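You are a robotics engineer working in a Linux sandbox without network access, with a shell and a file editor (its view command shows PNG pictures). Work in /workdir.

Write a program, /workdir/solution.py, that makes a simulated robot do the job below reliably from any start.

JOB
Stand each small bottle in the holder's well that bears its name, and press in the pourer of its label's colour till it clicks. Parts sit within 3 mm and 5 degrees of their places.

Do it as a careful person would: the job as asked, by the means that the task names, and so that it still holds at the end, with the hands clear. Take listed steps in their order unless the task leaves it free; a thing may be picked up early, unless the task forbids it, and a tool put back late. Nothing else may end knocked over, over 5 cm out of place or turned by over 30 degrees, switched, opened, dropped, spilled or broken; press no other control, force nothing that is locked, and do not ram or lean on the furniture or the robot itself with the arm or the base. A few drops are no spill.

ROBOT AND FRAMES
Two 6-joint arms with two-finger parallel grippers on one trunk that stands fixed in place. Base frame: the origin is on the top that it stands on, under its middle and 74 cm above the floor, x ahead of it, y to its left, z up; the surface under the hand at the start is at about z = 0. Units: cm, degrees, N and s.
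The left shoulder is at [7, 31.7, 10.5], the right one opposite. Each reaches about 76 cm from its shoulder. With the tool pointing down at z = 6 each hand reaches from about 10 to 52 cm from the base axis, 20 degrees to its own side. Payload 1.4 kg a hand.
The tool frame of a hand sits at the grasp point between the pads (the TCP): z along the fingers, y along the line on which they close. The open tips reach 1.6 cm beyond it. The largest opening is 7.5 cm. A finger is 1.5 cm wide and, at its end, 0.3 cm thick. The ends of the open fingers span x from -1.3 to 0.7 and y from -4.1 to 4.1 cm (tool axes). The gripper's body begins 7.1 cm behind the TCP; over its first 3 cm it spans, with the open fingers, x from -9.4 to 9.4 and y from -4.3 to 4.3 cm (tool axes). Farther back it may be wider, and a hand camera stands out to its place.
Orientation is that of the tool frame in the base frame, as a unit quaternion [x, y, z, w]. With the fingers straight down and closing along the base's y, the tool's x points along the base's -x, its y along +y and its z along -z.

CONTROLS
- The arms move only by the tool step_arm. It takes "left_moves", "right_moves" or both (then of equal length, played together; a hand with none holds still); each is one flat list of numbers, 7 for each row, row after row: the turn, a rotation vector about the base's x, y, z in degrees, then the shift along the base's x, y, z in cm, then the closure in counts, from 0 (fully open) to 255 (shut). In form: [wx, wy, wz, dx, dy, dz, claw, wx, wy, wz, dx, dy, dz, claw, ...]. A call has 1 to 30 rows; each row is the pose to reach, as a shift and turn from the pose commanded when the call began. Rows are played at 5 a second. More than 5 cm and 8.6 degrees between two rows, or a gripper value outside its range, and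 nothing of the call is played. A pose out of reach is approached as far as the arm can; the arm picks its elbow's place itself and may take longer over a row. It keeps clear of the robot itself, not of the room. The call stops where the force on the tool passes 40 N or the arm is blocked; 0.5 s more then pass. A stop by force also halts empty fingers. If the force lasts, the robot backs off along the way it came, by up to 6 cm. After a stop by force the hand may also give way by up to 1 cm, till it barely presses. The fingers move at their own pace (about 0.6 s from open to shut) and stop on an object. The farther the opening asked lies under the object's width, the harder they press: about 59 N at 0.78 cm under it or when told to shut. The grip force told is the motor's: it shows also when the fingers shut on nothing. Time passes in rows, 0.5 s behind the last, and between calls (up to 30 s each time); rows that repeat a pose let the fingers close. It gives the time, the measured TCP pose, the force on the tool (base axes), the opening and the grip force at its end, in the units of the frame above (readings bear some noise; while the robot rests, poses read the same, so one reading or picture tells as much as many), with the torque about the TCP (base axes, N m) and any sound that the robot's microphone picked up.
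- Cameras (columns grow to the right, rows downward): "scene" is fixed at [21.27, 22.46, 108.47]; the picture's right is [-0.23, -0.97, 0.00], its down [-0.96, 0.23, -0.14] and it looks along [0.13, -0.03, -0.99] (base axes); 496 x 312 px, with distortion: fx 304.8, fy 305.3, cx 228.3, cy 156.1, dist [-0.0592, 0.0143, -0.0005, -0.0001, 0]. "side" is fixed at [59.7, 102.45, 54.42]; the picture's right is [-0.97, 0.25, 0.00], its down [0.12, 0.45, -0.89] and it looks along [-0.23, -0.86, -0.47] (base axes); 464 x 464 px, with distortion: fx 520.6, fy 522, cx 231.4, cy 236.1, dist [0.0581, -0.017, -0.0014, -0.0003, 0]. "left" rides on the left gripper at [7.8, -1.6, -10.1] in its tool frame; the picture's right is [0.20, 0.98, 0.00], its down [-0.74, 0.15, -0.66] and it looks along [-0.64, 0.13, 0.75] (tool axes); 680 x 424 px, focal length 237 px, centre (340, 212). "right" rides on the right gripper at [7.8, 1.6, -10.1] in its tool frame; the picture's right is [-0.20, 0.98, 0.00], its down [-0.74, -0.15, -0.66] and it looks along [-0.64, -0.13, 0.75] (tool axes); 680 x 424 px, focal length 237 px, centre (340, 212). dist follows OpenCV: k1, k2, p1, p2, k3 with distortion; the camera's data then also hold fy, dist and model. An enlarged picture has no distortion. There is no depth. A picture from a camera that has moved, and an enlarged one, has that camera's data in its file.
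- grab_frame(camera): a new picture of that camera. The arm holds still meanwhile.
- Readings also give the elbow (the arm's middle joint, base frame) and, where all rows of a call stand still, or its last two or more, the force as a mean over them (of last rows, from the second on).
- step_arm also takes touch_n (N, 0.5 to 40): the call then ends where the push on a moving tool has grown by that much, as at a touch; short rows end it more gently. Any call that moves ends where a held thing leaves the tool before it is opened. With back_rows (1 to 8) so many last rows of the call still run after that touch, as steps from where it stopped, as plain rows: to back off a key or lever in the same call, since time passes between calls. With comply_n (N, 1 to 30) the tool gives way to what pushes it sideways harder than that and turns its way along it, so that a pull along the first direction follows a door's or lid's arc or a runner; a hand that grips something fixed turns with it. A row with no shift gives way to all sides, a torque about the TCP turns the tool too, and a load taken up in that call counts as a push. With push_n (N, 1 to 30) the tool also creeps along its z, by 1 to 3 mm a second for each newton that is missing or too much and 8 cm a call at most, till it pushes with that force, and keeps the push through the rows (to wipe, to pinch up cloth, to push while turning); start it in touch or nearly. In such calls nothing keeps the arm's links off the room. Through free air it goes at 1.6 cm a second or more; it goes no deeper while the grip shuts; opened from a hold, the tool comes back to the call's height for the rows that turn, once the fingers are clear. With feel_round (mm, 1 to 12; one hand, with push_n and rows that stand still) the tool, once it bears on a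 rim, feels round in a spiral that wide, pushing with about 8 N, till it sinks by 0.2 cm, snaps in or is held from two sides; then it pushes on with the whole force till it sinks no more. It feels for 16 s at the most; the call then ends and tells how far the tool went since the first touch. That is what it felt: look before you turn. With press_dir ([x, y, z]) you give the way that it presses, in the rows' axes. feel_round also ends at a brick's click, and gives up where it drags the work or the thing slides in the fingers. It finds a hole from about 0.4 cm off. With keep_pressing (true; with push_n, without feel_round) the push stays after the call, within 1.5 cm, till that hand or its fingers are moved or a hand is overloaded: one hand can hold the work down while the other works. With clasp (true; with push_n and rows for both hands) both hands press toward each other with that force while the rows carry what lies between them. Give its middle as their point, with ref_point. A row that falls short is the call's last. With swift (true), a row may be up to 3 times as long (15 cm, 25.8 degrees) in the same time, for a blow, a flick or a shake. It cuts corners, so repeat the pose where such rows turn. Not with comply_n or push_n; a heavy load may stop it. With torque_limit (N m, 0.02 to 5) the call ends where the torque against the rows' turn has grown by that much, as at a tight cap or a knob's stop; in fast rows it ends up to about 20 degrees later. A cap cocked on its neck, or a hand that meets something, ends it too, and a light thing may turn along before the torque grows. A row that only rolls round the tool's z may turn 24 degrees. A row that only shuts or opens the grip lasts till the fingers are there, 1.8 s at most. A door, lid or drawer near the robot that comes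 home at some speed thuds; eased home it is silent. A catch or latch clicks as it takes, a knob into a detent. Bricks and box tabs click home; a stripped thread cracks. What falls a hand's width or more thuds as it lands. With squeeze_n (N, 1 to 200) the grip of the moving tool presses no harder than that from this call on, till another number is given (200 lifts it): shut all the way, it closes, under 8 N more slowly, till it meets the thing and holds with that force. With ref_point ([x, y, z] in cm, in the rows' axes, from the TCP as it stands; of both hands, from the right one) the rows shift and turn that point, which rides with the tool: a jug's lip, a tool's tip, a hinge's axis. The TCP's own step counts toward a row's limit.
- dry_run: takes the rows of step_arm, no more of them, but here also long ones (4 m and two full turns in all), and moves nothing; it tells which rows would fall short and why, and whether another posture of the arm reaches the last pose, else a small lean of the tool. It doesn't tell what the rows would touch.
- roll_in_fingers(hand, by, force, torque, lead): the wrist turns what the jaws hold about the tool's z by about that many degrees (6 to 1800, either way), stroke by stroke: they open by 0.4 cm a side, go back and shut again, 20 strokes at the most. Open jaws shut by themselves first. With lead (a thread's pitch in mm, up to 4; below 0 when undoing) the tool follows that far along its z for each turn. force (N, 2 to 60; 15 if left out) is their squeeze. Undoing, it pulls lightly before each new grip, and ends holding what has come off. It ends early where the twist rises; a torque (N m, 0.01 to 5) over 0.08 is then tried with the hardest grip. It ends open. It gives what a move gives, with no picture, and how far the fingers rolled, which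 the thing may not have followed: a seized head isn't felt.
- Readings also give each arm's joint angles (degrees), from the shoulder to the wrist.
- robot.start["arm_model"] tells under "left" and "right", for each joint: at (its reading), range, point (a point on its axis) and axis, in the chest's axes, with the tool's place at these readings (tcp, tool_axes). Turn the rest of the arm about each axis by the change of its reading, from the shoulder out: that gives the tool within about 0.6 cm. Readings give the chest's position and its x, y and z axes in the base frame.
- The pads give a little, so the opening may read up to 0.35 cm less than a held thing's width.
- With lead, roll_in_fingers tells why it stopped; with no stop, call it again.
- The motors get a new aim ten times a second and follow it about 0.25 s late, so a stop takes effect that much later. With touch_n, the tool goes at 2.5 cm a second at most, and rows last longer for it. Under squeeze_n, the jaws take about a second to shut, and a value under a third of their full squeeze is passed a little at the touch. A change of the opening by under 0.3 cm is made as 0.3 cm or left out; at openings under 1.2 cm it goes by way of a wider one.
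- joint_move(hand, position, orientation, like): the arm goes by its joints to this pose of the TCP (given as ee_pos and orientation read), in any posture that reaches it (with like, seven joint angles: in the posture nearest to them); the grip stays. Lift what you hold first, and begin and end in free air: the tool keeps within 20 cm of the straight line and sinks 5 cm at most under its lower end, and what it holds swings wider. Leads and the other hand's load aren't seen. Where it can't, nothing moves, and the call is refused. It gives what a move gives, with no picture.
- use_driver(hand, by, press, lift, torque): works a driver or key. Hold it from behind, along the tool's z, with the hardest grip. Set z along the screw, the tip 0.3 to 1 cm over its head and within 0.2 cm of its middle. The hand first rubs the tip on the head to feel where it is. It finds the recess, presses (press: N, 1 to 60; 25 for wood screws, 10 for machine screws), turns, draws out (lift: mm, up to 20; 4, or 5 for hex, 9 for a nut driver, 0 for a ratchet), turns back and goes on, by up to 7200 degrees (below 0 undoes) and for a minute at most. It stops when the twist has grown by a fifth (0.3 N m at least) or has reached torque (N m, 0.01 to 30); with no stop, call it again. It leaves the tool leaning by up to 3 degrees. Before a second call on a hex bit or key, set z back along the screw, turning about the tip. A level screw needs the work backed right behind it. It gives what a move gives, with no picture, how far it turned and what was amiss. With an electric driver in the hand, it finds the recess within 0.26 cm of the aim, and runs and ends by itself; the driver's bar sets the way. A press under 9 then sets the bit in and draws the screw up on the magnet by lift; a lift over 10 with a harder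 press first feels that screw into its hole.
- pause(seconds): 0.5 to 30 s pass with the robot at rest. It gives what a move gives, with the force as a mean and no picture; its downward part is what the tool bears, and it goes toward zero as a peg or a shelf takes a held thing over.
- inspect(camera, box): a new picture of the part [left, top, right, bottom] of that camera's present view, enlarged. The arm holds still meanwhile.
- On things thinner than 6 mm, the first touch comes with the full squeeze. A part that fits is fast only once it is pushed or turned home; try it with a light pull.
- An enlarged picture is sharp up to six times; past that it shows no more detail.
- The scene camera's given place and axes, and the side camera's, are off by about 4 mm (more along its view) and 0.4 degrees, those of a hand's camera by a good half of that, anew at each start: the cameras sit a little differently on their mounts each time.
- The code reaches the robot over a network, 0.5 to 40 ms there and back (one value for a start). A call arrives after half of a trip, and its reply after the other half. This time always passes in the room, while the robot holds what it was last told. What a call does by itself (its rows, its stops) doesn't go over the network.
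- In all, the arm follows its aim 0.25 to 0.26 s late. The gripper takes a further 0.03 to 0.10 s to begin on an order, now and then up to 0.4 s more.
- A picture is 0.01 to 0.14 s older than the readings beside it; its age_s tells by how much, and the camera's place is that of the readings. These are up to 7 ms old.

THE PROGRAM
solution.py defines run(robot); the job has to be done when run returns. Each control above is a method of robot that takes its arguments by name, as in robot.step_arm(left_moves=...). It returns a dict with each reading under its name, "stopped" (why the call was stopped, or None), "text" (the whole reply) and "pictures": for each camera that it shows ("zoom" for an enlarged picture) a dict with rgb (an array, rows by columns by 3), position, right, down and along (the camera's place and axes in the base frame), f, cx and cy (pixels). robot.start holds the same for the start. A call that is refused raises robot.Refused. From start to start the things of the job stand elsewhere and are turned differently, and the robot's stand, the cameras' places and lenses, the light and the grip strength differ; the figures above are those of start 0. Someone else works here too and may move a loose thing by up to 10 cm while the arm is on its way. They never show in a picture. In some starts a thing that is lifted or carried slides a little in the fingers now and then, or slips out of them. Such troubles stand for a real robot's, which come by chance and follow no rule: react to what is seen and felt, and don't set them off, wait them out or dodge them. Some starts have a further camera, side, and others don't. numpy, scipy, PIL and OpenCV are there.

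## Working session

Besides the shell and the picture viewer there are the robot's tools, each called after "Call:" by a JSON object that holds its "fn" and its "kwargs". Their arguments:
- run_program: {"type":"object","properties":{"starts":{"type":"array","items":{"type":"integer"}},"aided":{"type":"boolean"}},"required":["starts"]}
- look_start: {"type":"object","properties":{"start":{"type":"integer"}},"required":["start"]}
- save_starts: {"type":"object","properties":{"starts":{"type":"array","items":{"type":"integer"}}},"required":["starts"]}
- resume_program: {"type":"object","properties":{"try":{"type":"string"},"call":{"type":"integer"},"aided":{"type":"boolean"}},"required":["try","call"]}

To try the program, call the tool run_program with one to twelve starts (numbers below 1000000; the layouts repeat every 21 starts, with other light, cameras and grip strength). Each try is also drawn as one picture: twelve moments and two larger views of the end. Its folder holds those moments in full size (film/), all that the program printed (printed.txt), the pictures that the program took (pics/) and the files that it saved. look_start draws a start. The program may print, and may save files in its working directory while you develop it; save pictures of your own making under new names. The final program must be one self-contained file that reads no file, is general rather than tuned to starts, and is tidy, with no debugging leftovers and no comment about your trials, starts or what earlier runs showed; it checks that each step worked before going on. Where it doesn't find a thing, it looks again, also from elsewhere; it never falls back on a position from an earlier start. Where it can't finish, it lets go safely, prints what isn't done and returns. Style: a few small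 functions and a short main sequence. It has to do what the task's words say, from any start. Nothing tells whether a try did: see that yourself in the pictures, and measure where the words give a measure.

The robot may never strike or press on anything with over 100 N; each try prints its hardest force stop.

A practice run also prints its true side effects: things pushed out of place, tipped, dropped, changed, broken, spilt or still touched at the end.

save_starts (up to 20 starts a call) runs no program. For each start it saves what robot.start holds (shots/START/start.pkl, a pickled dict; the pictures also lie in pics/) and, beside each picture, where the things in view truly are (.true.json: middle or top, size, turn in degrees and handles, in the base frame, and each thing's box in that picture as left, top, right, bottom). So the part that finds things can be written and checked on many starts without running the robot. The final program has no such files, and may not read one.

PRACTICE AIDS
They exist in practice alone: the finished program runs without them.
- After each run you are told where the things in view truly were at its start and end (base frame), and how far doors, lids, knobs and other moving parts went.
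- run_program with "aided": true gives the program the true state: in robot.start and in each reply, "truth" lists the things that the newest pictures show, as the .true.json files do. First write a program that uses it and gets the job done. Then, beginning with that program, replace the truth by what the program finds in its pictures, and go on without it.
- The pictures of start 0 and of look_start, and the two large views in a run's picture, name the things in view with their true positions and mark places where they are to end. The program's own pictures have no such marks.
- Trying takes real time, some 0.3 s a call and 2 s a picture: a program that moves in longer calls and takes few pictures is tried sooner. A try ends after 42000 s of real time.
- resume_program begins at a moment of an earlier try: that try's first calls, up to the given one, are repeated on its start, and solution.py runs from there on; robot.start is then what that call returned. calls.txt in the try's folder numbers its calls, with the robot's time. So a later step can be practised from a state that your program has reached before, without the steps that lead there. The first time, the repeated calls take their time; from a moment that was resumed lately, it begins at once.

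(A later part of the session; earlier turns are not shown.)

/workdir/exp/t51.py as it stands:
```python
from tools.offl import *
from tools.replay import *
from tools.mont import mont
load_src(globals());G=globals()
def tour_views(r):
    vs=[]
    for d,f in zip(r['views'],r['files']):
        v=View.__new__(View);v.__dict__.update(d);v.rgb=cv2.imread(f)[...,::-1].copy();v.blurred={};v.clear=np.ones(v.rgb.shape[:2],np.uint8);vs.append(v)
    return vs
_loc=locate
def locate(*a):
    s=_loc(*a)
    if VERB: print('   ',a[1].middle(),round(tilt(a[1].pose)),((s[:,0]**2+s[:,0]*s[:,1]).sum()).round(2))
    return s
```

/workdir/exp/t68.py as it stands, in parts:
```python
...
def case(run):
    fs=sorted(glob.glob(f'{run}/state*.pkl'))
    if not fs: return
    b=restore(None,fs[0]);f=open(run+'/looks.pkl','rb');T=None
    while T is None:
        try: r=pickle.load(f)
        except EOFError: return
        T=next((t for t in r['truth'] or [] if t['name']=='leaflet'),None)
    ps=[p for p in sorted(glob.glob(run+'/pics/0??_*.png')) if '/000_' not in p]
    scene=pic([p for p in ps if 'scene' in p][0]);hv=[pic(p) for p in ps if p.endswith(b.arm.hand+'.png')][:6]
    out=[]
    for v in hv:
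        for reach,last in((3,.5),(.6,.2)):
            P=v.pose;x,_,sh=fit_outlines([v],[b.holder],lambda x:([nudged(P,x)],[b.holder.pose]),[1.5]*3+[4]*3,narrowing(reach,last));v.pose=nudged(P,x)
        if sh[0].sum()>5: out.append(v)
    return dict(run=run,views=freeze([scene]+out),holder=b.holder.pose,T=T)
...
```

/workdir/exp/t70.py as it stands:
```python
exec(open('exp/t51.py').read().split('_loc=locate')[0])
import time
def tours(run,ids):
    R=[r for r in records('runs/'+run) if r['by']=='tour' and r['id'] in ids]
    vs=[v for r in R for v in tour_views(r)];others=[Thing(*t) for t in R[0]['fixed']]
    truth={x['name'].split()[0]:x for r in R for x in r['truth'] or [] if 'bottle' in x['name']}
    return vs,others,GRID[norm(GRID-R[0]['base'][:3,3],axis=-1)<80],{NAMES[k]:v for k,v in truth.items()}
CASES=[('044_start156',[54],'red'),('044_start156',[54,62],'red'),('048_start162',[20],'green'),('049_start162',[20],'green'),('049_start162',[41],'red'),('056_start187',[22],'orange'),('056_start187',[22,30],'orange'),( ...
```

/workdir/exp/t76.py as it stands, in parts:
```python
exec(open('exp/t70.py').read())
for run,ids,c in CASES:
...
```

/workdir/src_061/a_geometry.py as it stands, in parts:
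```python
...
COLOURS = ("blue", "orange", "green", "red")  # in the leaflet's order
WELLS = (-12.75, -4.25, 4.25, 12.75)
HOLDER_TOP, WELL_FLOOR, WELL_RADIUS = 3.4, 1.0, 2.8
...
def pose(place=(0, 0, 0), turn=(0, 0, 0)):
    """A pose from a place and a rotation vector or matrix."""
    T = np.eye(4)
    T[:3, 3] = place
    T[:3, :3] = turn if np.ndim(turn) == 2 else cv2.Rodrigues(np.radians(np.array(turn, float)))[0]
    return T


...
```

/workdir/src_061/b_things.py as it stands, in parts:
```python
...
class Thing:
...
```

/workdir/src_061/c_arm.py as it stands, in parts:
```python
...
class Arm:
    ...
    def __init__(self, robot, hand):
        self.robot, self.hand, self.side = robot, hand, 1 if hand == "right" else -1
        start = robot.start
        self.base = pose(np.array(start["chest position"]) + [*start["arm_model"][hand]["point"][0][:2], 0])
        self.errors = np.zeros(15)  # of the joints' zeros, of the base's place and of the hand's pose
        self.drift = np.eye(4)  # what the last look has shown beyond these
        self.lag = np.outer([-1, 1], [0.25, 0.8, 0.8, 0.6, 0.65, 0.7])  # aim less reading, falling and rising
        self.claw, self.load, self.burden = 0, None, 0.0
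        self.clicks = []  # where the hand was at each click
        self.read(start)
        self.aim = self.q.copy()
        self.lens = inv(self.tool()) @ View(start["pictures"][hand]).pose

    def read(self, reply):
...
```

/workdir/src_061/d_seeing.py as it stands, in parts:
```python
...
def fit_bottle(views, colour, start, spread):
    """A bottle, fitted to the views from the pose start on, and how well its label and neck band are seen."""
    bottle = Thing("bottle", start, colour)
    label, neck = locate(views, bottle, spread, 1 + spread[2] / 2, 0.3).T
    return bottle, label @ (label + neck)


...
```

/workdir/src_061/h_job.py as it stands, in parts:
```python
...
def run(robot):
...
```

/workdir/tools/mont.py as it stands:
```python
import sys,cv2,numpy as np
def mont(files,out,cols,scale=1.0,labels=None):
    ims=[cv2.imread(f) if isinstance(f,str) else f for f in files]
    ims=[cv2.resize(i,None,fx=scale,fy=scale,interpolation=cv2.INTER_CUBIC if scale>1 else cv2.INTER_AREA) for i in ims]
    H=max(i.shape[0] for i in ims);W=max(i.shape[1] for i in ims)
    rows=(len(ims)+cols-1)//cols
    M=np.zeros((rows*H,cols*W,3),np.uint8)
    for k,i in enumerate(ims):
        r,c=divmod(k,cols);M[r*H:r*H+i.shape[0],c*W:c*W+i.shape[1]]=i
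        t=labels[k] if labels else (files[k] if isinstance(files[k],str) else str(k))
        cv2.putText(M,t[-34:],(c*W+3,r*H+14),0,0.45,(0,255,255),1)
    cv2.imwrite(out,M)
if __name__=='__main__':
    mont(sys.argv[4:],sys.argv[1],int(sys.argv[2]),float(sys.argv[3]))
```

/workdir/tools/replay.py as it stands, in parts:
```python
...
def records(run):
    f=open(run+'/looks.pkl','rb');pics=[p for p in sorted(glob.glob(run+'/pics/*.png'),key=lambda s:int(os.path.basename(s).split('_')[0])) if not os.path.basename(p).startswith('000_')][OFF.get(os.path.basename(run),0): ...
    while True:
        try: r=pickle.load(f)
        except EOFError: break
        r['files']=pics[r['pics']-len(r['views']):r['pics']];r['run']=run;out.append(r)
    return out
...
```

Call:
{"fn": "run_program", "kwargs": {"starts": [229,231,232,233,234,236,237,239]}}

```text
start 229: the program ran to its end; ended at 947 s after 697 calls; force stops 0; side effects: none; picture: runs/063_start229/film.png
truly, at the start (base frame, cm): spiced rum bottle middle [28.0, 12.0, 5.9], turned 135.0 degrees; peach syrup bottle middle [35.3, 3.8, 5.9], turned 42.0 degrees; basil syrup bottle middle [40.1, -4.6, 5.9], turned -82.0 degrees; cacao syrup bottle middle [70.0, -15.4, 5.9], turned 144.0 degrees; blue pourer middle [52.2, -54.4, 1.5], turned 24.0 degrees; orange pourer middle [39.4, -49.8, 1.5], turned -112.0 degrees; green pourer middle [21.7, 3.7, 1.5], turned 112.0 degrees; red pourer middle [16.8, -17.5, 1.5], turned -68.0 degrees; pourer block middle [31.1, -25.5, 1.4], turned -45.0 degrees; leaflet middle [53.4, 11.6, 13.3], turned -37.0 degrees
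truly, at the end (base frame, cm): spiced rum bottle middle [30.9, -7.7, 6.9], turned 116.0 degrees; peach syrup bottle middle [36.9, -13.7, 6.9], turned 9.0 degrees; basil syrup bottle middle [42.9, -19.6, 6.9], turned -127.0 degrees; cacao syrup bottle middle [48.9, -25.7, 6.9], turned 165.0 degrees; blue pourer middle [30.9, -7.6, 14.8], turned 26.0 degrees; orange pourer middle [36.9, -13.6, 14.8], turned 48.0 degrees; green pourer middle [42.9, -19.6, 14.8], turned 19.0 degrees; red pourer middle [48.9, -25.7, 14.8], turned 8.0 degrees; pourer block middle [31.1, -25.5, 1.4], turned -45.0 degrees
Setback: the orange pourer is not where it was.

start 231: the program ran to its end; ended at 916 s after 647 calls; force stops 0; side effects: none; picture: runs/063_start231/film.png
truly, at the start (base frame, cm): spiced rum bottle middle [64.8, 38.5, 5.9], turned -44.0 degrees; peach syrup bottle middle [23.2, 47.2, 5.9], turned 101.0 degrees; basil syrup bottle middle [15.1, -2.6, 5.9], turned 103.0 degrees; cacao syrup bottle middle [36.1, 12.8, 5.9], turned -69.0 degrees; blue pourer middle [47.0, 20.4, 1.5], turned 143.0 degrees; orange pourer middle [57.6, 44.7, 1.5], turned 96.0 degrees; green pourer middle [53.9, 42.4, 1.4], turned -153.0 degrees; red pourer middle [44.9, 26.0, 1.5], turned -15.0 degrees; pourer block middle [24.0, 32.5, 1.4], turned -135.0 degrees; leaflet middle [56.0, 5.7, 13.3], turned -138.0 degrees
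truly, at the end (base frame, cm): spiced rum bottle middle [41.9, 32.8, 6.9], turned -44.0 degrees; peach syrup bottle middle [35.9, 26.6, 6.9], turned 64.0 degrees; basil syrup bottle middle [30.0, 20.7, 6.9], turned -166.0 degrees; cacao syrup bottle middle [23.9, 14.6, 6.9], turned -140.0 degrees; blue pourer middle [42.0, 32.8, 14.8], turned 34.0 degrees; orange pourer middle [35.9, 26.7, 14.8], turned 106.0 degrees; green pourer middle [30.0, 20.7, 14.8], turned -64.0 degrees; red pourer middle [23.9, 14.6, 14.8], turned 0.0 degrees; pourer block middle [24.0, 32.5, 1.4], turned -135.0 degrees; leaflet middle [56.0, 5.7, 13.3], turned -138.0 degrees

start 232: the program ran to its end; ended at 2321 s after 1594 calls; force stops 0; side effects: none; picture: runs/063_start232/film.png
truly, at the start (base frame, cm): spiced rum bottle middle [26.5, 12.8, 5.9], turned 95.0 degrees; peach syrup bottle middle [12.1, 6.2, 5.9], turned -68.0 degrees; basil syrup bottle middle [51.5, -9.6, 5.9], turned 152.0 degrees; cacao syrup bottle middle [43.7, -48.4, 5.9], turned 134.0 degrees; blue pourer middle [42.3, -20.3, 5.0], turned 15.0 degrees; orange pourer middle [33.9, 0.8, 1.5], turned 157.0 degrees; green pourer middle [54.5, -47.6, 1.5], turned -156.0 degrees; red pourer middle [34.0, -45.0, 1.5], turned 95.0 degrees; pourer block middle [31.1, -25.5, 1.4], turned -45.0 degrees; leaflet middle [64.2, 0.0, 13.3], turned -43.0 degrees
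truly, at the end (base frame, cm): spiced rum bottle middle [30.9, -7.6, 6.9], turned 76.0 degrees; peach syrup bottle middle [33.6, -12.9, 6.4], turned -137.0 degrees; basil syrup bottle middle [43.0, -19.6, 6.9], turned 100.0 degrees; cacao syrup bottle middle [48.9, -25.6, 6.9], turned 145.0 degrees; blue pourer middle [30.9, -7.6, 14.8], turned 29.0 degrees; orange pourer middle [37.0, -45.2, 1.5], turned -15.0 degrees; green pourer middle [43.0, -19.6, 14.8], turned -8.0 degrees; red pourer middle [49.0, -25.6, 14.8], turned 42.0 degrees; pourer block middle [31.1, -25.5, 1.4], turned -45.0 degrees
Setback: the orange pourer or its place is not seen.
Setback: the orange pourer or its place is not seen.
Setback: the orange pourer or its place is not seen.
Setback: the orange pourer or its place is not seen.
Setback: the orange pourer or its place is not seen.
Setback: the orange pourer or its place is not seen.
Setback: the orange pourer or its place is not seen.
Setback: the orange pourer or its place is not seen.
Setback: the orange pourer or its place is not seen.
Setback: the orange pourer or its place is not seen.
Setback: the orange pourer or its place is not seen.
Setback: the orange pourer or its place is not seen.
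Setback: the orange pourer or its place is not seen.
Setback: the orange pourer or its place is not seen.
Setback: the orange pourer or its place is not seen.
Not done: the orange pourer has not clicked into its bottle.

start 233: the program ran to its end; ended at 974 s after 815 calls; force stops 0; side effects: none; picture: runs/063_start233/film.png
truly, at the start (base frame, cm): spiced rum bottle middle [66.3, 28.5, 5.9], turned 54.0 degrees; peach syrup bottle middle [63.2, 41.3, 5.9], turned -58.0 degrees; basil syrup bottle middle [42.4, 5.1, 5.9], turned 121.0 degrees; cacao syrup bottle middle [26.9, 36.2, 5.9], turned 122.0 degrees; blue pourer middle [20.2, 21.8, 1.5], turned 86.0 degrees; orange pourer middle [38.4, 41.3, 1.5], turned -124.0 degrees; green pourer middle [23.7, 12.4, 1.5], turned 103.0 degrees; red pourer middle [29.7, -4.7, 1.5], turned -144.0 degrees; pourer block middle [31.1, 25.5, 1.4], turned -135.0 degrees; leaflet middle [63.2, 0.0, 13.3], turned -138.0 degrees
truly, at the end (base frame, cm): spiced rum bottle middle [49.0, 25.7, 6.9], turned 39.0 degrees; peach syrup bottle middle [42.9, 19.6, 6.9], turned -55.0 degrees; basil syrup bottle middle [37.0, 13.7, 6.9], turned 162.0 degrees; cacao syrup bottle middle [30.9, 7.5, 6.9], turned 105.0 degrees; blue pourer middle [49.0, 25.7, 14.8], turned 91.0 degrees; orange pourer middle [42.9, 19.7, 14.8], turned 67.0 degrees; green pourer middle [37.1, 13.7, 14.8], turned 6.0 degrees; red pourer middle [31.0, 7.5, 14.8], turned -59.0 degrees; pourer block middle [31.1, 25.5, 1.4], turned -135.0 degrees
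Setback: the orange bottle has slid in the fingers.

start 234: the program ran to its end; ended at 844 s after 613 calls; force stops 0; side effects: none; picture: runs/063_start234/film.png
truly, at the start (base frame, cm): spiced rum bottle middle [8.9, 11.7, 5.9], turned -47.0 degrees; peach syrup bottle middle [28.6, 13.6, 5.9], turned 59.0 degrees; basil syrup bottle middle [33.1, -31.5, 5.9], turned 52.0 degrees; cacao syrup bottle middle [41.0, -0.1, 5.9], turned -60.0 degrees; blue pourer middle [44.8, -12.8, 1.5], turned 3.0 degrees; orange pourer middle [14.6, -6.2, 1.5], turned 110.0 degrees; green pourer middle [47.3, -27.5, 1.5], turned -37.0 degrees; red pourer middle [16.0, -25.0, 1.5], turned 122.0 degrees; pourer block middle [21.7, -15.4, 1.4], turned -46.0 degrees; leaflet middle [56.7, 9.9, 13.3], turned -53.0 degrees
truly, at the end (base frame, cm): spiced rum bottle middle [23.9, -0.6, 6.9], turned -107.0 degrees; peach syrup bottle middle [29.8, -6.5, 6.9], turned -4.0 degrees; basil syrup bottle middle [35.9, -12.6, 6.9], turned 51.0 degrees; cacao syrup bottle middle [41.8, -18.5, 6.9], turned -64.0 degrees; blue pourer middle [24.0, -0.5, 14.8], turned 54.0 degrees; orange pourer middle [29.8, -6.4, 14.8], turned 76.0 degrees; green pourer middle [36.0, -12.6, 14.8], turned 26.0 degrees; red pourer middle [41.9, -18.5, 14.8], turned 30.0 degrees; pourer block middle [21.7, -15.4, 1.4], turned -46.0 degrees

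start 236: the program ran to its end; ended at 845 s after 599 calls; force stops 0; side effects: none; picture: runs/063_start236/film.png
truly, at the start (base frame, cm): spiced rum bottle middle [18.5, 5.9, 5.9], turned 84.0 degrees; peach syrup bottle middle [28.9, 9.9, 5.9], turned -102.0 degrees; basil syrup bottle middle [60.7, -45.5, 5.9], turned 44.0 degrees; cacao syrup bottle middle [52.5, -38.8, 5.9], turned -154.0 degrees; blue pourer middle [44.7, -9.8, 1.5], turned 174.0 degrees; orange pourer middle [54.1, -14.6, 1.5], turned -162.0 degrees; green pourer middle [32.7, -33.8, 1.5], turned -149.0 degrees; red pourer middle [37.7, 0.4, 1.5], turned -140.0 degrees; pourer block middle [31.1, -25.5, 1.4], turned -45.0 degrees; leaflet middle [64.4, -2.0, 13.3], turned -45.0 degrees
truly, at the end (base frame, cm): spiced rum bottle middle [31.0, -7.6, 6.9], turned 51.0 degrees; peach syrup bottle middle [37.0, -13.6, 6.9], turned 179.0 degrees; basil syrup bottle middle [42.9, -19.7, 6.9], turned 97.0 degrees; cacao syrup bottle middle [49.0, -25.7, 6.9], turned -155.0 degrees; blue pourer middle [31.0, -7.5, 14.8], turned 98.0 degrees; orange pourer middle [37.0, -13.5, 14.8], turned 29.0 degrees; green pourer middle [42.9, -19.7, 14.8], turned 101.0 degrees; red pourer middle [49.0, -25.7, 14.8], turned -3.0 degrees; pourer block middle [31.1, -25.5, 1.4], turned -45.0 degrees
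Setback: the orange pourer is not where it was.

start 237: the program ran to its end; ended at 943 s after 726 calls; force stops 0; side effects: none; picture: runs/063_start237/film.png
truly, at the start (base frame, cm): spiced rum bottle middle [38.4, -3.9, 5.9], turned -27.0 degrees; peach syrup bottle middle [21.1, -31.4, 5.9], turned 154.0 degrees; basil syrup bottle middle [61.9, -34.4, 5.9], turned -52.0 degrees; cacao syrup bottle middle [56.6, -46.0, 5.9], turned -107.0 degrees; blue pourer middle [28.7, -44.0, 1.5], turned 28.0 degrees; orange pourer middle [43.3, -11.8, 1.5], turned 25.0 degrees; green pourer middle [14.7, -16.5, 1.5], turned 14.0 degrees; red pourer middle [29.5, -7.6, 3.1], turned -38.0 degrees; pourer block middle [31.1, -25.5, 1.4], turned -45.0 degrees; leaflet middle [55.4, 9.1, 13.3], turned -51.0 degrees
truly, at the end (base frame, cm): spiced rum bottle middle [31.0, -7.6, 6.9], turned -23.0 degrees; peach syrup bottle middle [36.9, -13.7, 6.9], turned -172.0 degrees; basil syrup bottle middle [42.9, -19.6, 6.9], turned 3.0 degrees; cacao syrup bottle middle [49.0, -25.6, 6.9], turned -108.0 degrees; blue pourer middle [30.9, -7.6, 14.8], turned 151.0 degrees; orange pourer middle [37.0, -13.7, 14.8], turned 17.0 degrees; green pourer middle [42.8, -19.6, 14.8], turned 148.0 degrees; red pourer middle [48.9, -25.7, 14.8], turned -155.0 degrees; pourer block middle [31.1, -25.5, 1.4], turned -45.0 degrees
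Setback: the orange pourer is not where it was.
Setback: the orange pourer or its place is not seen.
Setback: a move fell short.

start 239: the program ran to its end; ended at 928 s after 762 calls; force stops 0; side effects: none; picture: runs/063_start239/film.png
truly, at the start (base frame, cm): spiced rum bottle middle [28.6, 9.2, 5.9], turned -154.0 degrees; peach syrup bottle middle [14.0, -7.0, 5.9], turned 62.0 degrees; basil syrup bottle middle [50.7, -20.7, 5.9], turned -147.0 degrees; cacao syrup bottle middle [59.1, -33.0, 5.9], turned -139.0 degrees; blue pourer middle [13.2, -21.7, 1.5], turned -129.0 degrees; orange pourer middle [42.6, -17.0, 1.5], turned -161.0 degrees; green pourer middle [16.2, -40.1, 1.5], turned -139.0 degrees; red pourer middle [31.6, -6.7, 1.5], turned 10.0 degrees; pourer block middle [27.6, -29.0, 1.4], turned -45.0 degrees; leaflet middle [61.8, -4.0, 13.3], turned -56.0 degrees
truly, at the end (base frame, cm): spiced rum bottle middle [27.4, -11.2, 6.9], turned -175.0 degrees; peach syrup bottle middle [33.4, -17.1, 6.9], turned -9.0 degrees; basil syrup bottle middle [39.3, -23.2, 6.9], turned -170.0 degrees; cacao syrup bottle middle [45.5, -29.1, 6.9], turned -159.0 degrees; blue pourer middle [27.5, -11.2, 14.8], turned 6.0 degrees; orange pourer middle [33.4, -17.0, 14.8], turned 81.0 degrees; green pourer middle [39.4, -23.2, 14.8], turned 74.0 degrees; red pourer middle [45.5, -29.1, 14.8], turned 39.0 degrees; pourer block middle [27.6, -29.0, 1.4], turned -45.0 degrees
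```

View /workdir/runs/063_start232/film.png

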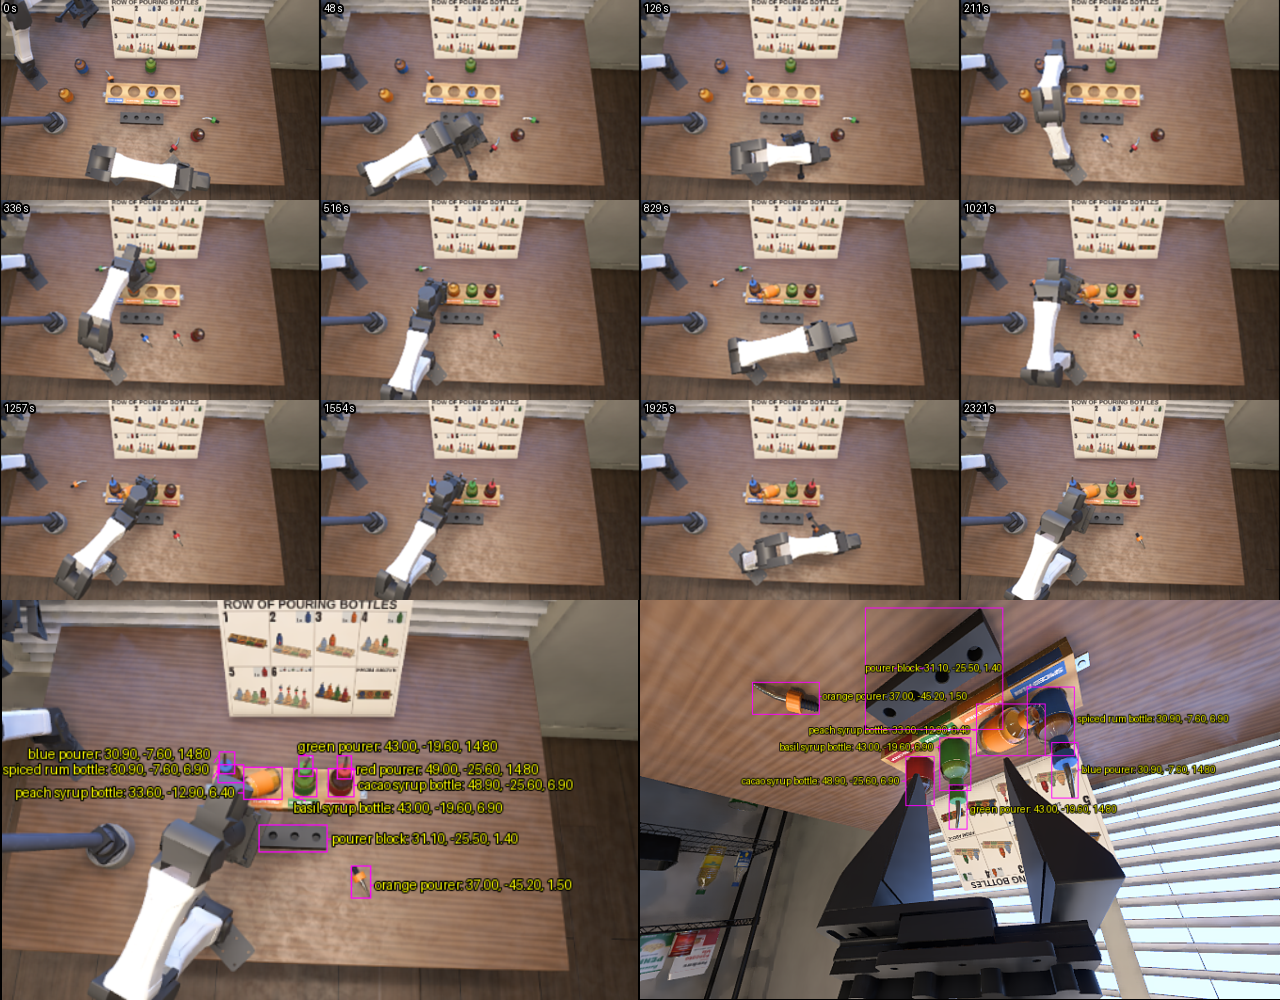

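```bash
cd /workdir; cmp solution.py v/final_061.py; head -5 runs/063_start232/calls.txt | cut -c1-300; ls runs/063_start232/pics | wc -l; ls runs/063_start232/pics | grep png | head -90 | tr '\n' ' '
```

```text
1 2.4 s step_arm
2 5.9 s step_arm
3 8.7 s step_arm
4 10.6 s step_arm
5 10.6 s grab_frame
1234
000_left.png 000_right.png 000_scene.png 000_side.png 006_scene.png 007_zoom.png 008_zoom.png 010_right.png 013_right.png 015_right.png 018_right.png 020_right.png 023_right.png 025_right.png 026_zoom.png 027_zoom.png 030_right.png 032_right.png 035_right.png 037_right.png 038_zoom.png 039_zoom.png 042_right.png 044_right.png 046_right.png 052_right.png 053_zoom.png 058_right.png 059_zoom.png 069_right.png 070_zoom.png 080_right.png 081_zoom.png 082_right.png 083_zoom.png 089_right.png 090_zoom.png 093_right.png 094_zoom.png 1000_zoom.png 1006_right.png 1007_zoom.png 1010_right.png 1011_zoom.png 1018_right.png 1019_zoom.png 1022_right.png 1023_zoom.png 1027_right.png 1028_zoom.png 1037_right.png 1038_zoom.png 1042_right.png 1043_zoom.png 1049_right.png 104_right.png 1050_zoom.png 1054_right.png 1055_zoom.png 105_zoom.png 1070_right.png 1071_zoom.png 1076_right.png 1077_zoom.png 1078_zoom.png 1080_right.png 1082_right.png 1084_right.png 1086_right.png 1087_zoom.png 1088_zoom.png 1090_right.png 1092_right.png 1094_right.png 1103_right.png 1104_zoom.png 1108_right.png 1109_zoom.png 1115_right.png 1116_zoom.png 1117_right.png 1118_zoom.png 1122_right.png 1123_zoom.png 1130_right.png 1131_zoom.png 1133_right.png 1134_zoom.png 1135_zoom.png 1137_right.png 
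```

```bash
cd /workdir; awk '$2>495 && $2<720' runs/063_start232/calls.txt | awk '{printf "%s:%s:%s ", $1,$2,substr($4,1,4)}'; echo; python3 - <<'EOF'
import glob,os,subprocess
t={int(l.split()[0]):float(l.split()[1]) for l in open('runs/063_start232/calls.txt')}
fs=sorted((int(os.path.basename(f).split('_')[0]),f) for f in glob.glob('runs/063_start232/pics/*_right.png'))
fs=[f for n,f in fs if n and 505<t[n]<700]
print(len(fs));subprocess.run(['python3','tools/mont.py','v/m.jpg','5','0.45']+fs[:30])
EOF
```

```text
361:498.5:step 362:498.6:grab 363:498.6:insp 364:498.7:dry_ 365:498.7:dry_ 366:500.4:step 367:502.1:step 368:502.2:grab 369:502.2:insp 370:504.6:step 371:506.5:step 372:508.8:step 373:516.4:step 374:517.7:step 375:517.7:grab 376:517.8:insp 377:519.6:step 378:521.5:step 379:523.4:step 380:523.5:grab 381:523.5:insp 382:525.5:step 383:527.5:step 384:527.5:grab 385:527.5:insp 386:529.6:step 387:531.5:step 388:531.5:grab 389:531.6:insp 390:533.6:step 391:535.7:step 392:537.7:step 393:539.6:step 394:541.7:step 395:543.8:step 396:545.7:step 397:546.8:step 398:546.8:grab 399:546.9:insp 400:548.2:step 401:549.9:step 402:552.0:step 403:552.1:grab 404:552.1:insp 405:552.3:dry_ 406:552.3:dry_ 407:552.4:dry_ 408:552.4:dry_ 409:554.9:step 410:557.7:step 411:557.7:grab 412:557.8:insp 413:559.8:step 414:561.9:step 415:561.9:grab 416:562.0:insp 417:564.1:step 418:564.1:grab 419:564.2:insp 420:566.5:step 421:568.9:step 422:570.6:step 423:572.5:step 424:573.8:step 425:575.0:step 426:576.1:step 427:577.2:step 428:578.4:step 429:579.9:step 430:581.2:step 431:582.9:step 432:585.1:step 433:585.1:grab 434:585.1:insp 435:585.4:dry_ 436:585.4:dry_ 437:586.1:dry_ 438:586.1:dry_ 439:587.8:step 440:590.8:step 441:590.9:grab 442:590.9:insp 443:591.0:dry_ 444:591.1:dry_ 445:592.8:step 446:594.7:step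 447:594.7:grab 448:594.8:insp 449:596.8:step 450:599.3:step 451:601.1:step 452:603.4:step 453:611.5:step 454:611.6:grab 455:611.6:insp 456:613.4:step 457:615.4:step 458:617.3:step 459:619.2:step 460:621.1:step 461:621.2:grab 462:621.2:insp 463:623.5:step 464:625.4:step 465:627.5:step 466:629.6:step 467:629.7:grab 468:629.7:insp 469:631.8:step 470:633.9:step 471:636.0:step 472:637.9:step 473:638.0:grab 474:638.0:insp 475:640.3:step 476:642.2:step 477:644.1:step 478:646.1:step 479:646.1:grab 480:646.1:insp 481:648.4:step 482:650.3:step 483:652.2:step 484:654.2:step 485:654.2:grab 486:654.2:insp 487:656.5:step 488:658.4:step 489:660.3:step 490:661.7:step 491:663.0:step 492:664.1:step 493:665.2:step 494:669.2:step 495:669.2:grab 496:669.2:insp 497:671.5:step 498:673.4:step 499:675.4:step 500:675.4:grab 501:675.4:insp 502:677.5:step 503:679.4:step 504:681.3:step 505:681.3:grab 506:681.4:insp 507:683.4:step 508:685.4:step 509:687.7:step 510:689.2:step 511:690.6:step 512:691.7:step 513:692.8:step 514:697.0:step 515:697.0:grab 516:697.0:insp 517:699.1:step 518:701.0:step 519:703.1:step 520:705.3:step 521:705.3:grab 522:705.3:insp 523:707.6:step 524:707.6:grab 525:707.7:insp 526:709.8:step 527:712.1:step 528:714.2:step 529:716.2:step 530:717.5:step 531:718.8:step Traceback (most recent call last):
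  File "<stdin>", line 4, in <module>
KeyError: 1596
```

View /workdir/v/m.jpg

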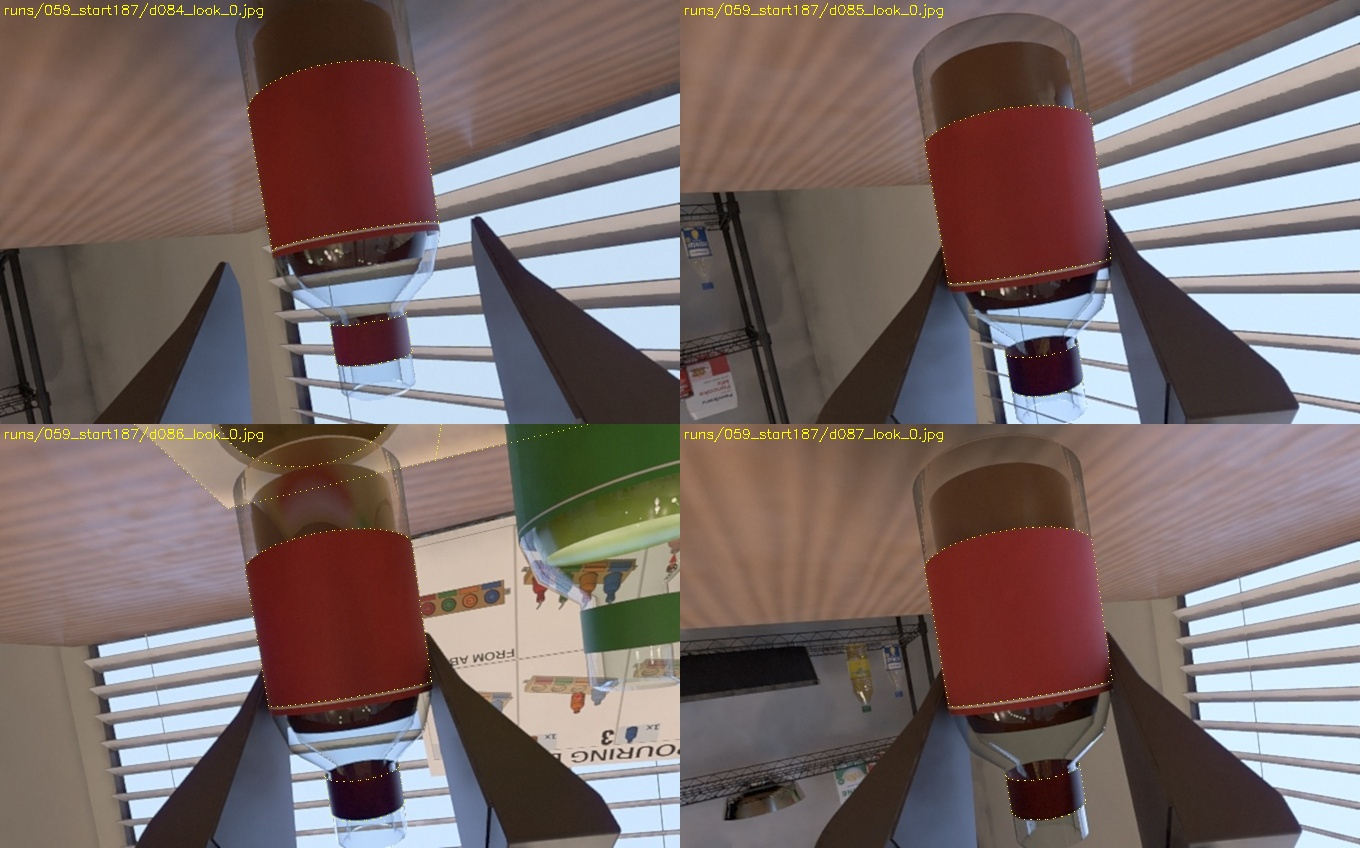

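```bash
cd /workdir; python3 - <<'EOF'
import glob,os,subprocess
fs=sorted((int(os.path.basename(f).split('_')[0]),f) for f in glob.glob('runs/063_start232/pics/*_zoom.png'))
fs=[f for n,f in fs if 440<n<590]
print(len(fs));subprocess.run(['python3','tools/mont.py','v/m.jpg','5','0.46']+fs[:25])
EOF
```

```text
21
```

View /workdir/v/m.jpg

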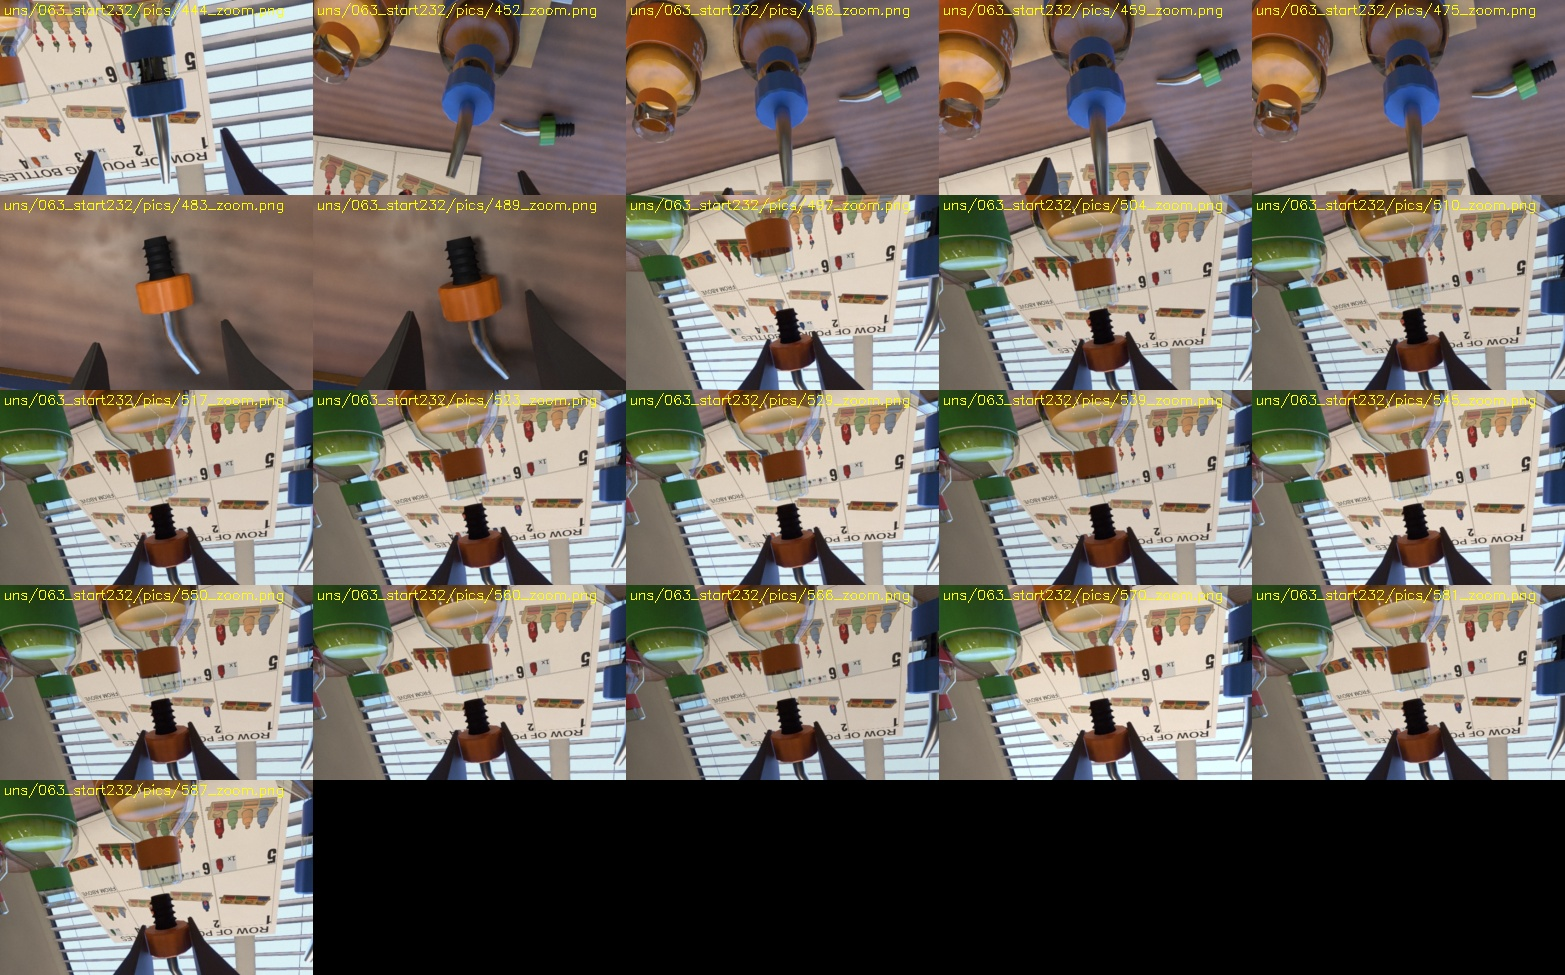

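```bash
cd /workdir; python3 - <<'EOF'
import glob,os,subprocess,json
import numpy as np
fs=sorted((int(os.path.basename(f).split('_')[0]),f) for f in glob.glob('runs/063_start232/pics/*_zoom.png'))
for n,f in fs:
    if 490<n<660:
        j=json.load(open(f[:-4].replace('zoom','zoom')+'.json'))
        print(n,np.round(j['position'],2),np.round(j['along'],2),j.get('t',''))
fs=[f for n,f in fs if 588<n<700]
print(len(fs));subprocess.run(['python3','tools/mont.py','v/m.jpg','4','0.5']+fs[:12])
EOF
awk '$1>530 && $1<600' runs/063_start232/calls.txt | awk '{printf "%s:%s:%s ", $1,$2,substr($4,1,4)}'
```

```text
497 [ 24.89 -18.68  13.86] [0.86 0.36 0.37] 
504 [ 25.3  -18.83  12.27] [0.87 0.37 0.34] 
510 [ 25.01 -18.77  12.32] [0.87 0.36 0.34] 
517 [ 24.91 -18.71  12.5 ] [0.87 0.36 0.34] 
523 [ 24.76 -18.6   12.56] [0.87 0.35 0.34] 
529 [ 24.78 -18.95  12.45] [0.87 0.35 0.34] 
539 [ 24.56 -18.92  12.93] [0.88 0.35 0.33] 
545 [ 24.79 -18.76  12.76] [0.88 0.35 0.32] 
550 [ 24.76 -18.99  12.75] [0.88 0.36 0.32] 
560 [ 24.68 -18.96  12.82] [0.88 0.36 0.32] 
566 [ 23.98 -19.14  13.16] [0.89 0.35 0.31] 
570 [ 24.24 -19.13  13.02] [0.88 0.35 0.31] 
581 [ 24.28 -19.25  12.95] [0.88 0.35 0.33] 
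587 [ 25.14 -19.05  12.94] [0.87 0.37 0.32] 
593 [ 25.12 -18.92  12.98] [0.87 0.37 0.32] 
600 [ 25.   -19.09  13.15] [0.87 0.36 0.32] 
606 [ 24.7  -19.16  13.05] [0.88 0.37 0.3 ] 
617 [ 24.5  -19.35  12.21] [0.88 0.37 0.29] 
625 [ 23.49 -19.68  12.78] [0.88 0.36 0.32] 
627 [ 23.49 -19.68  12.78] [0.88 0.36 0.32] 
632 [15.85  9.35 18.37] [ 0.31 -0.07 -0.95] 
642 [17.29  8.38 19.99] [ 0.3  -0.06 -0.95] 
645 [ 17.12 -44.05 107.07] [ 0.2   0.22 -0.96] 
646 [ 17.12 -44.05 107.07] [ 0.2   0.22 -0.96] 
656 [ 17.12 -44.05 107.07] [ 0.2   0.22 -0.96] 
657 [ 17.12 -44.05 107.07] [ 0.2   0.22 -0.96] 
17
531:718.8:step 532:720.0:step 533:721.1:step 534:725.2:step 535:725.2:grab 536:725.3:insp 537:726.9:step 538:729.1:step 539:731.2:step 540:733.3:step 541:733.3:grab 542:733.4:insp 543:735.5:step 544:737.4:step 545:739.3:step 546:741.4:step 547:741.5:grab 548:741.5:insp 549:743.8:step 550:745.7:step 551:747.8:step 552:749.8:step 553:749.8:grab 554:749.8:insp 555:752.1:step 556:754.0:step 557:755.9:step 558:757.9:step 559:757.9:grab 560:757.9:insp 561:760.0:step 562:762.3:step 563:764.2:step 564:766.1:step 565:767.7:step 566:768.8:step 567:770.0:step 568:771.1:step 569:775.4:step 570:775.4:grab 571:775.5:insp 572:777.4:step 573:779.5:step 574:781.4:step 575:783.4:step 576:785.3:step 577:785.3:grab 578:785.4:insp 579:785.5:grab 580:785.6:insp 581:787.5:step 582:796.3:step 583:797.2:step 584:797.2:grab 585:797.2:insp 586:799.4:step 587:801.3:step 588:803.4:step 589:805.4:step 590:807.5:step 591:808.6:step 592:810.4:step 593:812.5:step 594:812.5:grab 595:812.5:insp 596:815.9:step 597:815.9:grab 598:816.0:insp 599:816.0:insp 
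```

View /workdir/v/m.jpg

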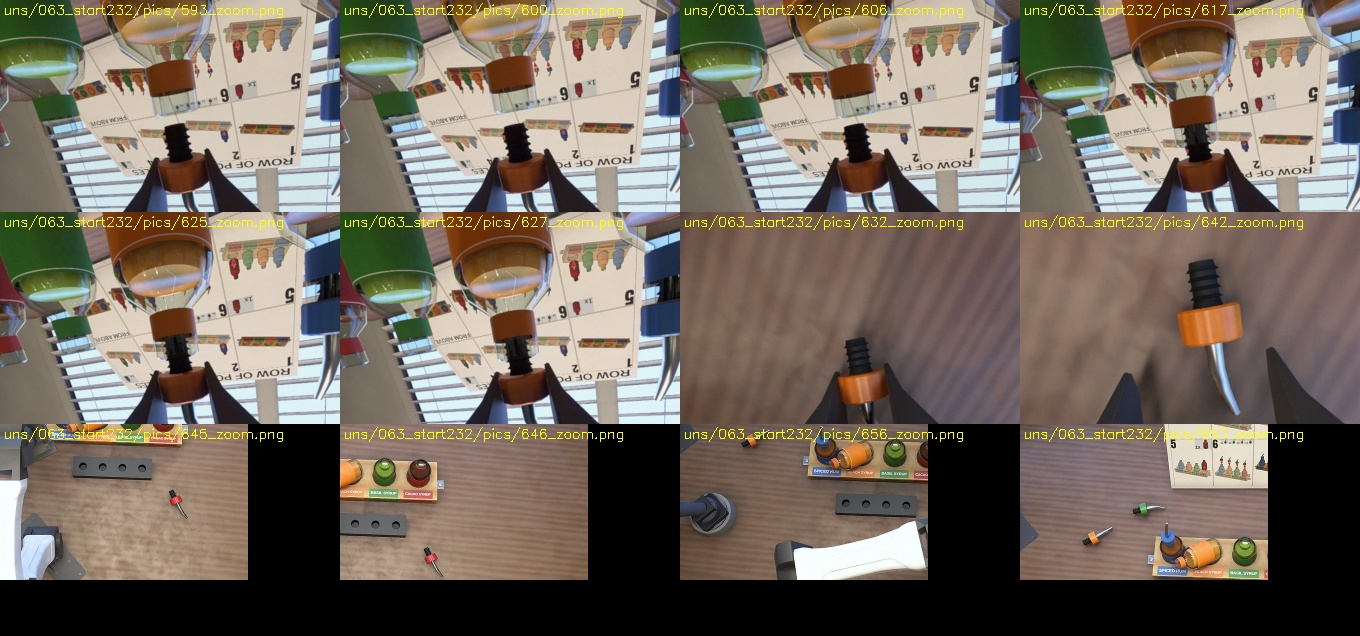

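```bash
cd /workdir; cat > exp/t77.py <<'EOF'
import glob,re,collections
import numpy as np
H={'pourer':[],'bottle':[]}
for f in sorted(glob.glob('runs/0[456]*/log.txt')):
    L=open(f).read().split('\n');kind=None
    for i,l in enumerate(L):
        if l.startswith('>> feed'): kind='pourer' if 'bottle' in l else 'bottle';n=0
        if l.startswith(('<< feed','!! feed','>> let_go')): kind=None
        if l.startswith('>> lower'): i0=i
        if kind and l.startswith('<< lower'):
            g=float(l.split()[-1]);n+=1;H[kind].append(g)
            zs=[float(re.search(r'held \[(.*?)\]',x).group(1).split()[2]) for x in L[i0+1:i] if 'held [' in x]
            if kind=='pourer' and g<1.85:
                nxt=[x for x in L[i+1:i+5] if x.startswith(' look')][:1]
                print(f[5:17],n,'%.2f'%g,np.round(np.array(zs)-10.8,1),nxt[0][11:45] if nxt else '')
for k,v in H.items(): print(k,len(v),np.histogram(v,np.arange(0,3.6,0.25))[0])
EOF
python3 - < exp/t77.py | tail -45
```

```text
040_start105 1 -0.49 [3.  3.  2.9 2.9 2.9] hand [ 0.04 -0.03 -0.08  0.01 -0.0
040_start105 2 0.64 [2.2 2.1 1.9 1.9 1.9 1.8 1.8] hand [ 0.02 -0.03 -0.09  0.01 -0.0
040_start105 3 0.06 [2.6 2.4 2.4 2.4 2.3 2.3] hand [-0.04  0.02 -0.1   0.04  0.0
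040_start105 4 1.17 [1.8 1.6 1.5 1.4 1.3 1.3 1.3 1.2 1.2] hand [-0.09  0.04 -0.04 -0.18  0.1
040_start105 5 0.67 [2.3 2.  1.9 1.8 1.8 1.7 1.7] 
040_start106 1 0.67 [1.9 1.9 1.9 1.8 1.8 1.7 1.7] hand [ 0.13 -0.09 -0.04 -0.05 -0.0
040_start106 2 0.57 [2.  2.  1.9 1.9 1.8 1.8 1.8] hand [-0.02  0.04  0.02  0.    0.0
041_start118 1 0.85 [2.  1.9 1.9 1.9 1.7 1.6 1.6] hand [-0.09 -0.02  0.02  0.05  0.0
041_start119 1 1.38 [2.1 1.8 1.8 1.2 1.2 1.1 1.1 1.  1. ] hand [ 0.06  0.05 -0.03  0.05  0.0
041_start119 2 1.41 [2.3 1.6 1.3 1.1 1.1 1.1 1.  1.  1. ] hand [-0.03 -0.01 -0.01 -0.04 -0.4
041_start120 1 0.44 [2.1 2.1 2.1 2.1 2.  2.  1.9] hand [-0.08  0.03  0.04  0.03  0.0
041_start121 1 0.14 [2.3 2.3 2.3 2.3 2.2 2.2] hand [-0.03  0.08 -0.02  0.03 -0. 
041_start121 2 0.18 [2.2 2.2 2.2 2.2 2.2 2.2] hand [-0.05  0.03  0.01 -0.13 -0. 
042_start126 1 1.05 [2.  2.  1.6 1.5 1.4 1.4 1.3 1.3] hand [-0.02 -0.12 -0.01  0.16  0.0
042_start126 2 1.20 [2.  1.6 1.4 1.4 1.4 1.3 1.2 1.2] hand [ 0.    0.01  0.    0.06 -0.1
042_start126 3 0.55 [2.2 2.1 2.  1.9 1.8 1.8 1.8] hand [-0.01 -0.06 -0.01  0.06 -0.0
042_start126 4 1.06 [2.  1.7 1.5 1.2 1.3 1.5 1.4 1.3 1.3] hand [-0.02  0.06 -0.01 -0.05 -0.0
042_start126 5 0.35 [2.3 2.1 2.1 2.1 2.  2.  2. ] 
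042_start127 1 0.66 [2.1 1.9 1.9 1.9 1.8 1.7 1.7] hand [-0.16  0.11 -0.03 -0.04 -0.0
042_start132 1 0.52 [2.1 2.1 2.  1.9 1.9 1.9 1.9] hand [ 0.12 -0.05 -0.04  0.01  0.0
044_start148 1 0.70 [2.1 2.  1.9 1.8 1.7 1.7 1.7] hand [ 0.02 -0.06 -0.01  0.1   0.0
044_start148 2 0.78 [2.3 1.9 1.8 1.8 1.6 1.6 1.6] hand [ 0.03 -0.04 -0.04  0.07  0.0
044_start148 3 0.59 [2.3 2.  1.9 1.9 1.8 1.8 1.8] hand [-0.01  0.05 -0.04  0.08  0.0
044_start148 4 1.25 [2.1 1.7 1.7 1.8 1.3 1.2 1.1 1.1] hand [-0.03 -0.05 -0.03 -0.02 -0.0
044_start148 5 0.62 [2.  1.9 1.9 1.9 1.8 1.8 1.8] 
044_start156 1 0.71 [2.2 1.9 1.8 1.7 1.7 1.7 1.7] hand [ 0.03 -0.06 -0.    0.05 -0.0
046_start165 1 0.53 [2.1 2.  2.  2.  1.9 1.9 1.9] hand [ 0.16  0.01 -0.04 -0.21  0.0
046_start165 2 0.48 [2.3 2.1 2.  2.  1.9 1.9 1.9] hand [-0.09 -0.09 -0.03  0.05 -0.0
050_start184 1 0.29 [2.1 2.1 2.1 2.2 2.1 2.1 2.1] hand [-0.07  0.11  0.07 -0.03  0.0
050_start184 2 0.12 [2.3 2.4 2.3 2.3 2.2 2.2] hand [-0.03  0.05 -0.04 -0.06  0.0
050_start186 1 0.42 [2. 2. 2. 2. 2. 2. 2.] hand [-0.04 -0.04 -0.03  0.01 -0.0
050_start186 2 0.44 [2.1 2.  2.  2.  2.  2.  2. ] hand [-0.04  0.04 -0.01 -0.01  0.0
pourer 359 [  4   6  12   2   4   3   0   1 148 176   2   0   0   0]
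bottle 334 [  0   0   2   1   1   0   0   0   0   0  11 226  91   1]
```

```bash
cd /workdir; cat > exp/t78.py <<'EOF'
exec(open('exp/t70.py').read())
import glob
yes,no=[],[]
for run in sorted(glob.glob('runs/0[456]*')):
    if not(os.path.exists(run+'/looks.pkl') and os.path.exists(run+'/pics')) or run[5:8]<'044' or run[5:8] in('048','049','056','059'): continue
    R=[r for r in records(run) if r['by']=='tour']
    S=sorted(glob.glob(run+'/state*.pkl'),key=lambda f:int(f.split('state')[-1][:-4]))
    for r in R[1:]:
        vs=tour_views(r);h=[Thing(*t) for t in r['fixed'] if t[0]=='holder'][0];out=[]
        for c in COLOURS:
            w=h.pose@pose((WELLS[h.colour.index(c)],0,WELL_FLOOR))
            out.append(fit_bottle(vs,c,w,(0.3,0.3,0.01,0.01,0.01,0.01))[1])
        print(run[5:],r['id'],np.round(out,1),flush=True)
EOF
python3 - < exp/t78.py 2>&1 | tail -50
```

```text
044_start126 38 [0.  0.2 0.  0. ]
044_start126 96 [3.2 2.8 4.2 5.4]
044_start145 37 [0.  0.5 0.  0. ]
044_start148 97 [5.5 5.  6.7 6.7]
044_start148 107 [5.2 4.7 6.5 6.1]
044_start150 46 [0. 1. 0. 0.]
044_start156 54 [3.3 4.5 2.7 0. ]
044_start156 62 [2.7 2.5 1.8 0. ]
044_start157 35 [0.  0.2 0.  0. ]
044_start158 39 [0.  0.5 0.  0. ]
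044_start158 98 [4.3 4.6 6.5 7.2]
046_start169 71 [3.1 5.9 6.2 0. ]
050_start176 39 [0.  0.2 0.  0. ]
050_start179 82 [5.3 6.  6.2 6.2]
050_start181 49 [0.  0.2 0.  0. ]
050_start181 117 [5.8 2.8 4.5 3.1]
050_start181 125 [3.8 1.6 2.3 1.5]
050_start181 133 [3.8 1.3 2.4 2.1]
050_start181 141 [6.  2.7 4.6 3.3]
050_start181 149 [3.7 2.1 2.3 1.5]
050_start181 157 [3.4 1.6 2.3 1.8]
050_start181 165 [5.8 2.7 4.7 3.5]
050_start181 173 [3.6 1.4 2.1 1.5]
050_start181 181 [3.6 1.7 2.3 1.9]
050_start182 40 [0.  0.4 0.  0. ]
050_start183 30 [0.  0.4 0.  0. ]
050_start184 35 [0.  0.2 0.  0. ]
050_start186 37 [0.  0.3 0.  0. ]
050_start186 53 [0.  0.3 0.  0. ]
051_start181 16 [3.7 1.5 2.4 1.4]
051_start181 24 [3.5 1.6 2.4 1.7]
051_start181 32 [1.4 0.8 2.  2.2]
054_start187 70 [4.4 5.5 3.6 5.9]
060_start202 107 [4.9 3.4 3.7 4.1]
060_start205 35 [0.  0.2 0.  0. ]
```

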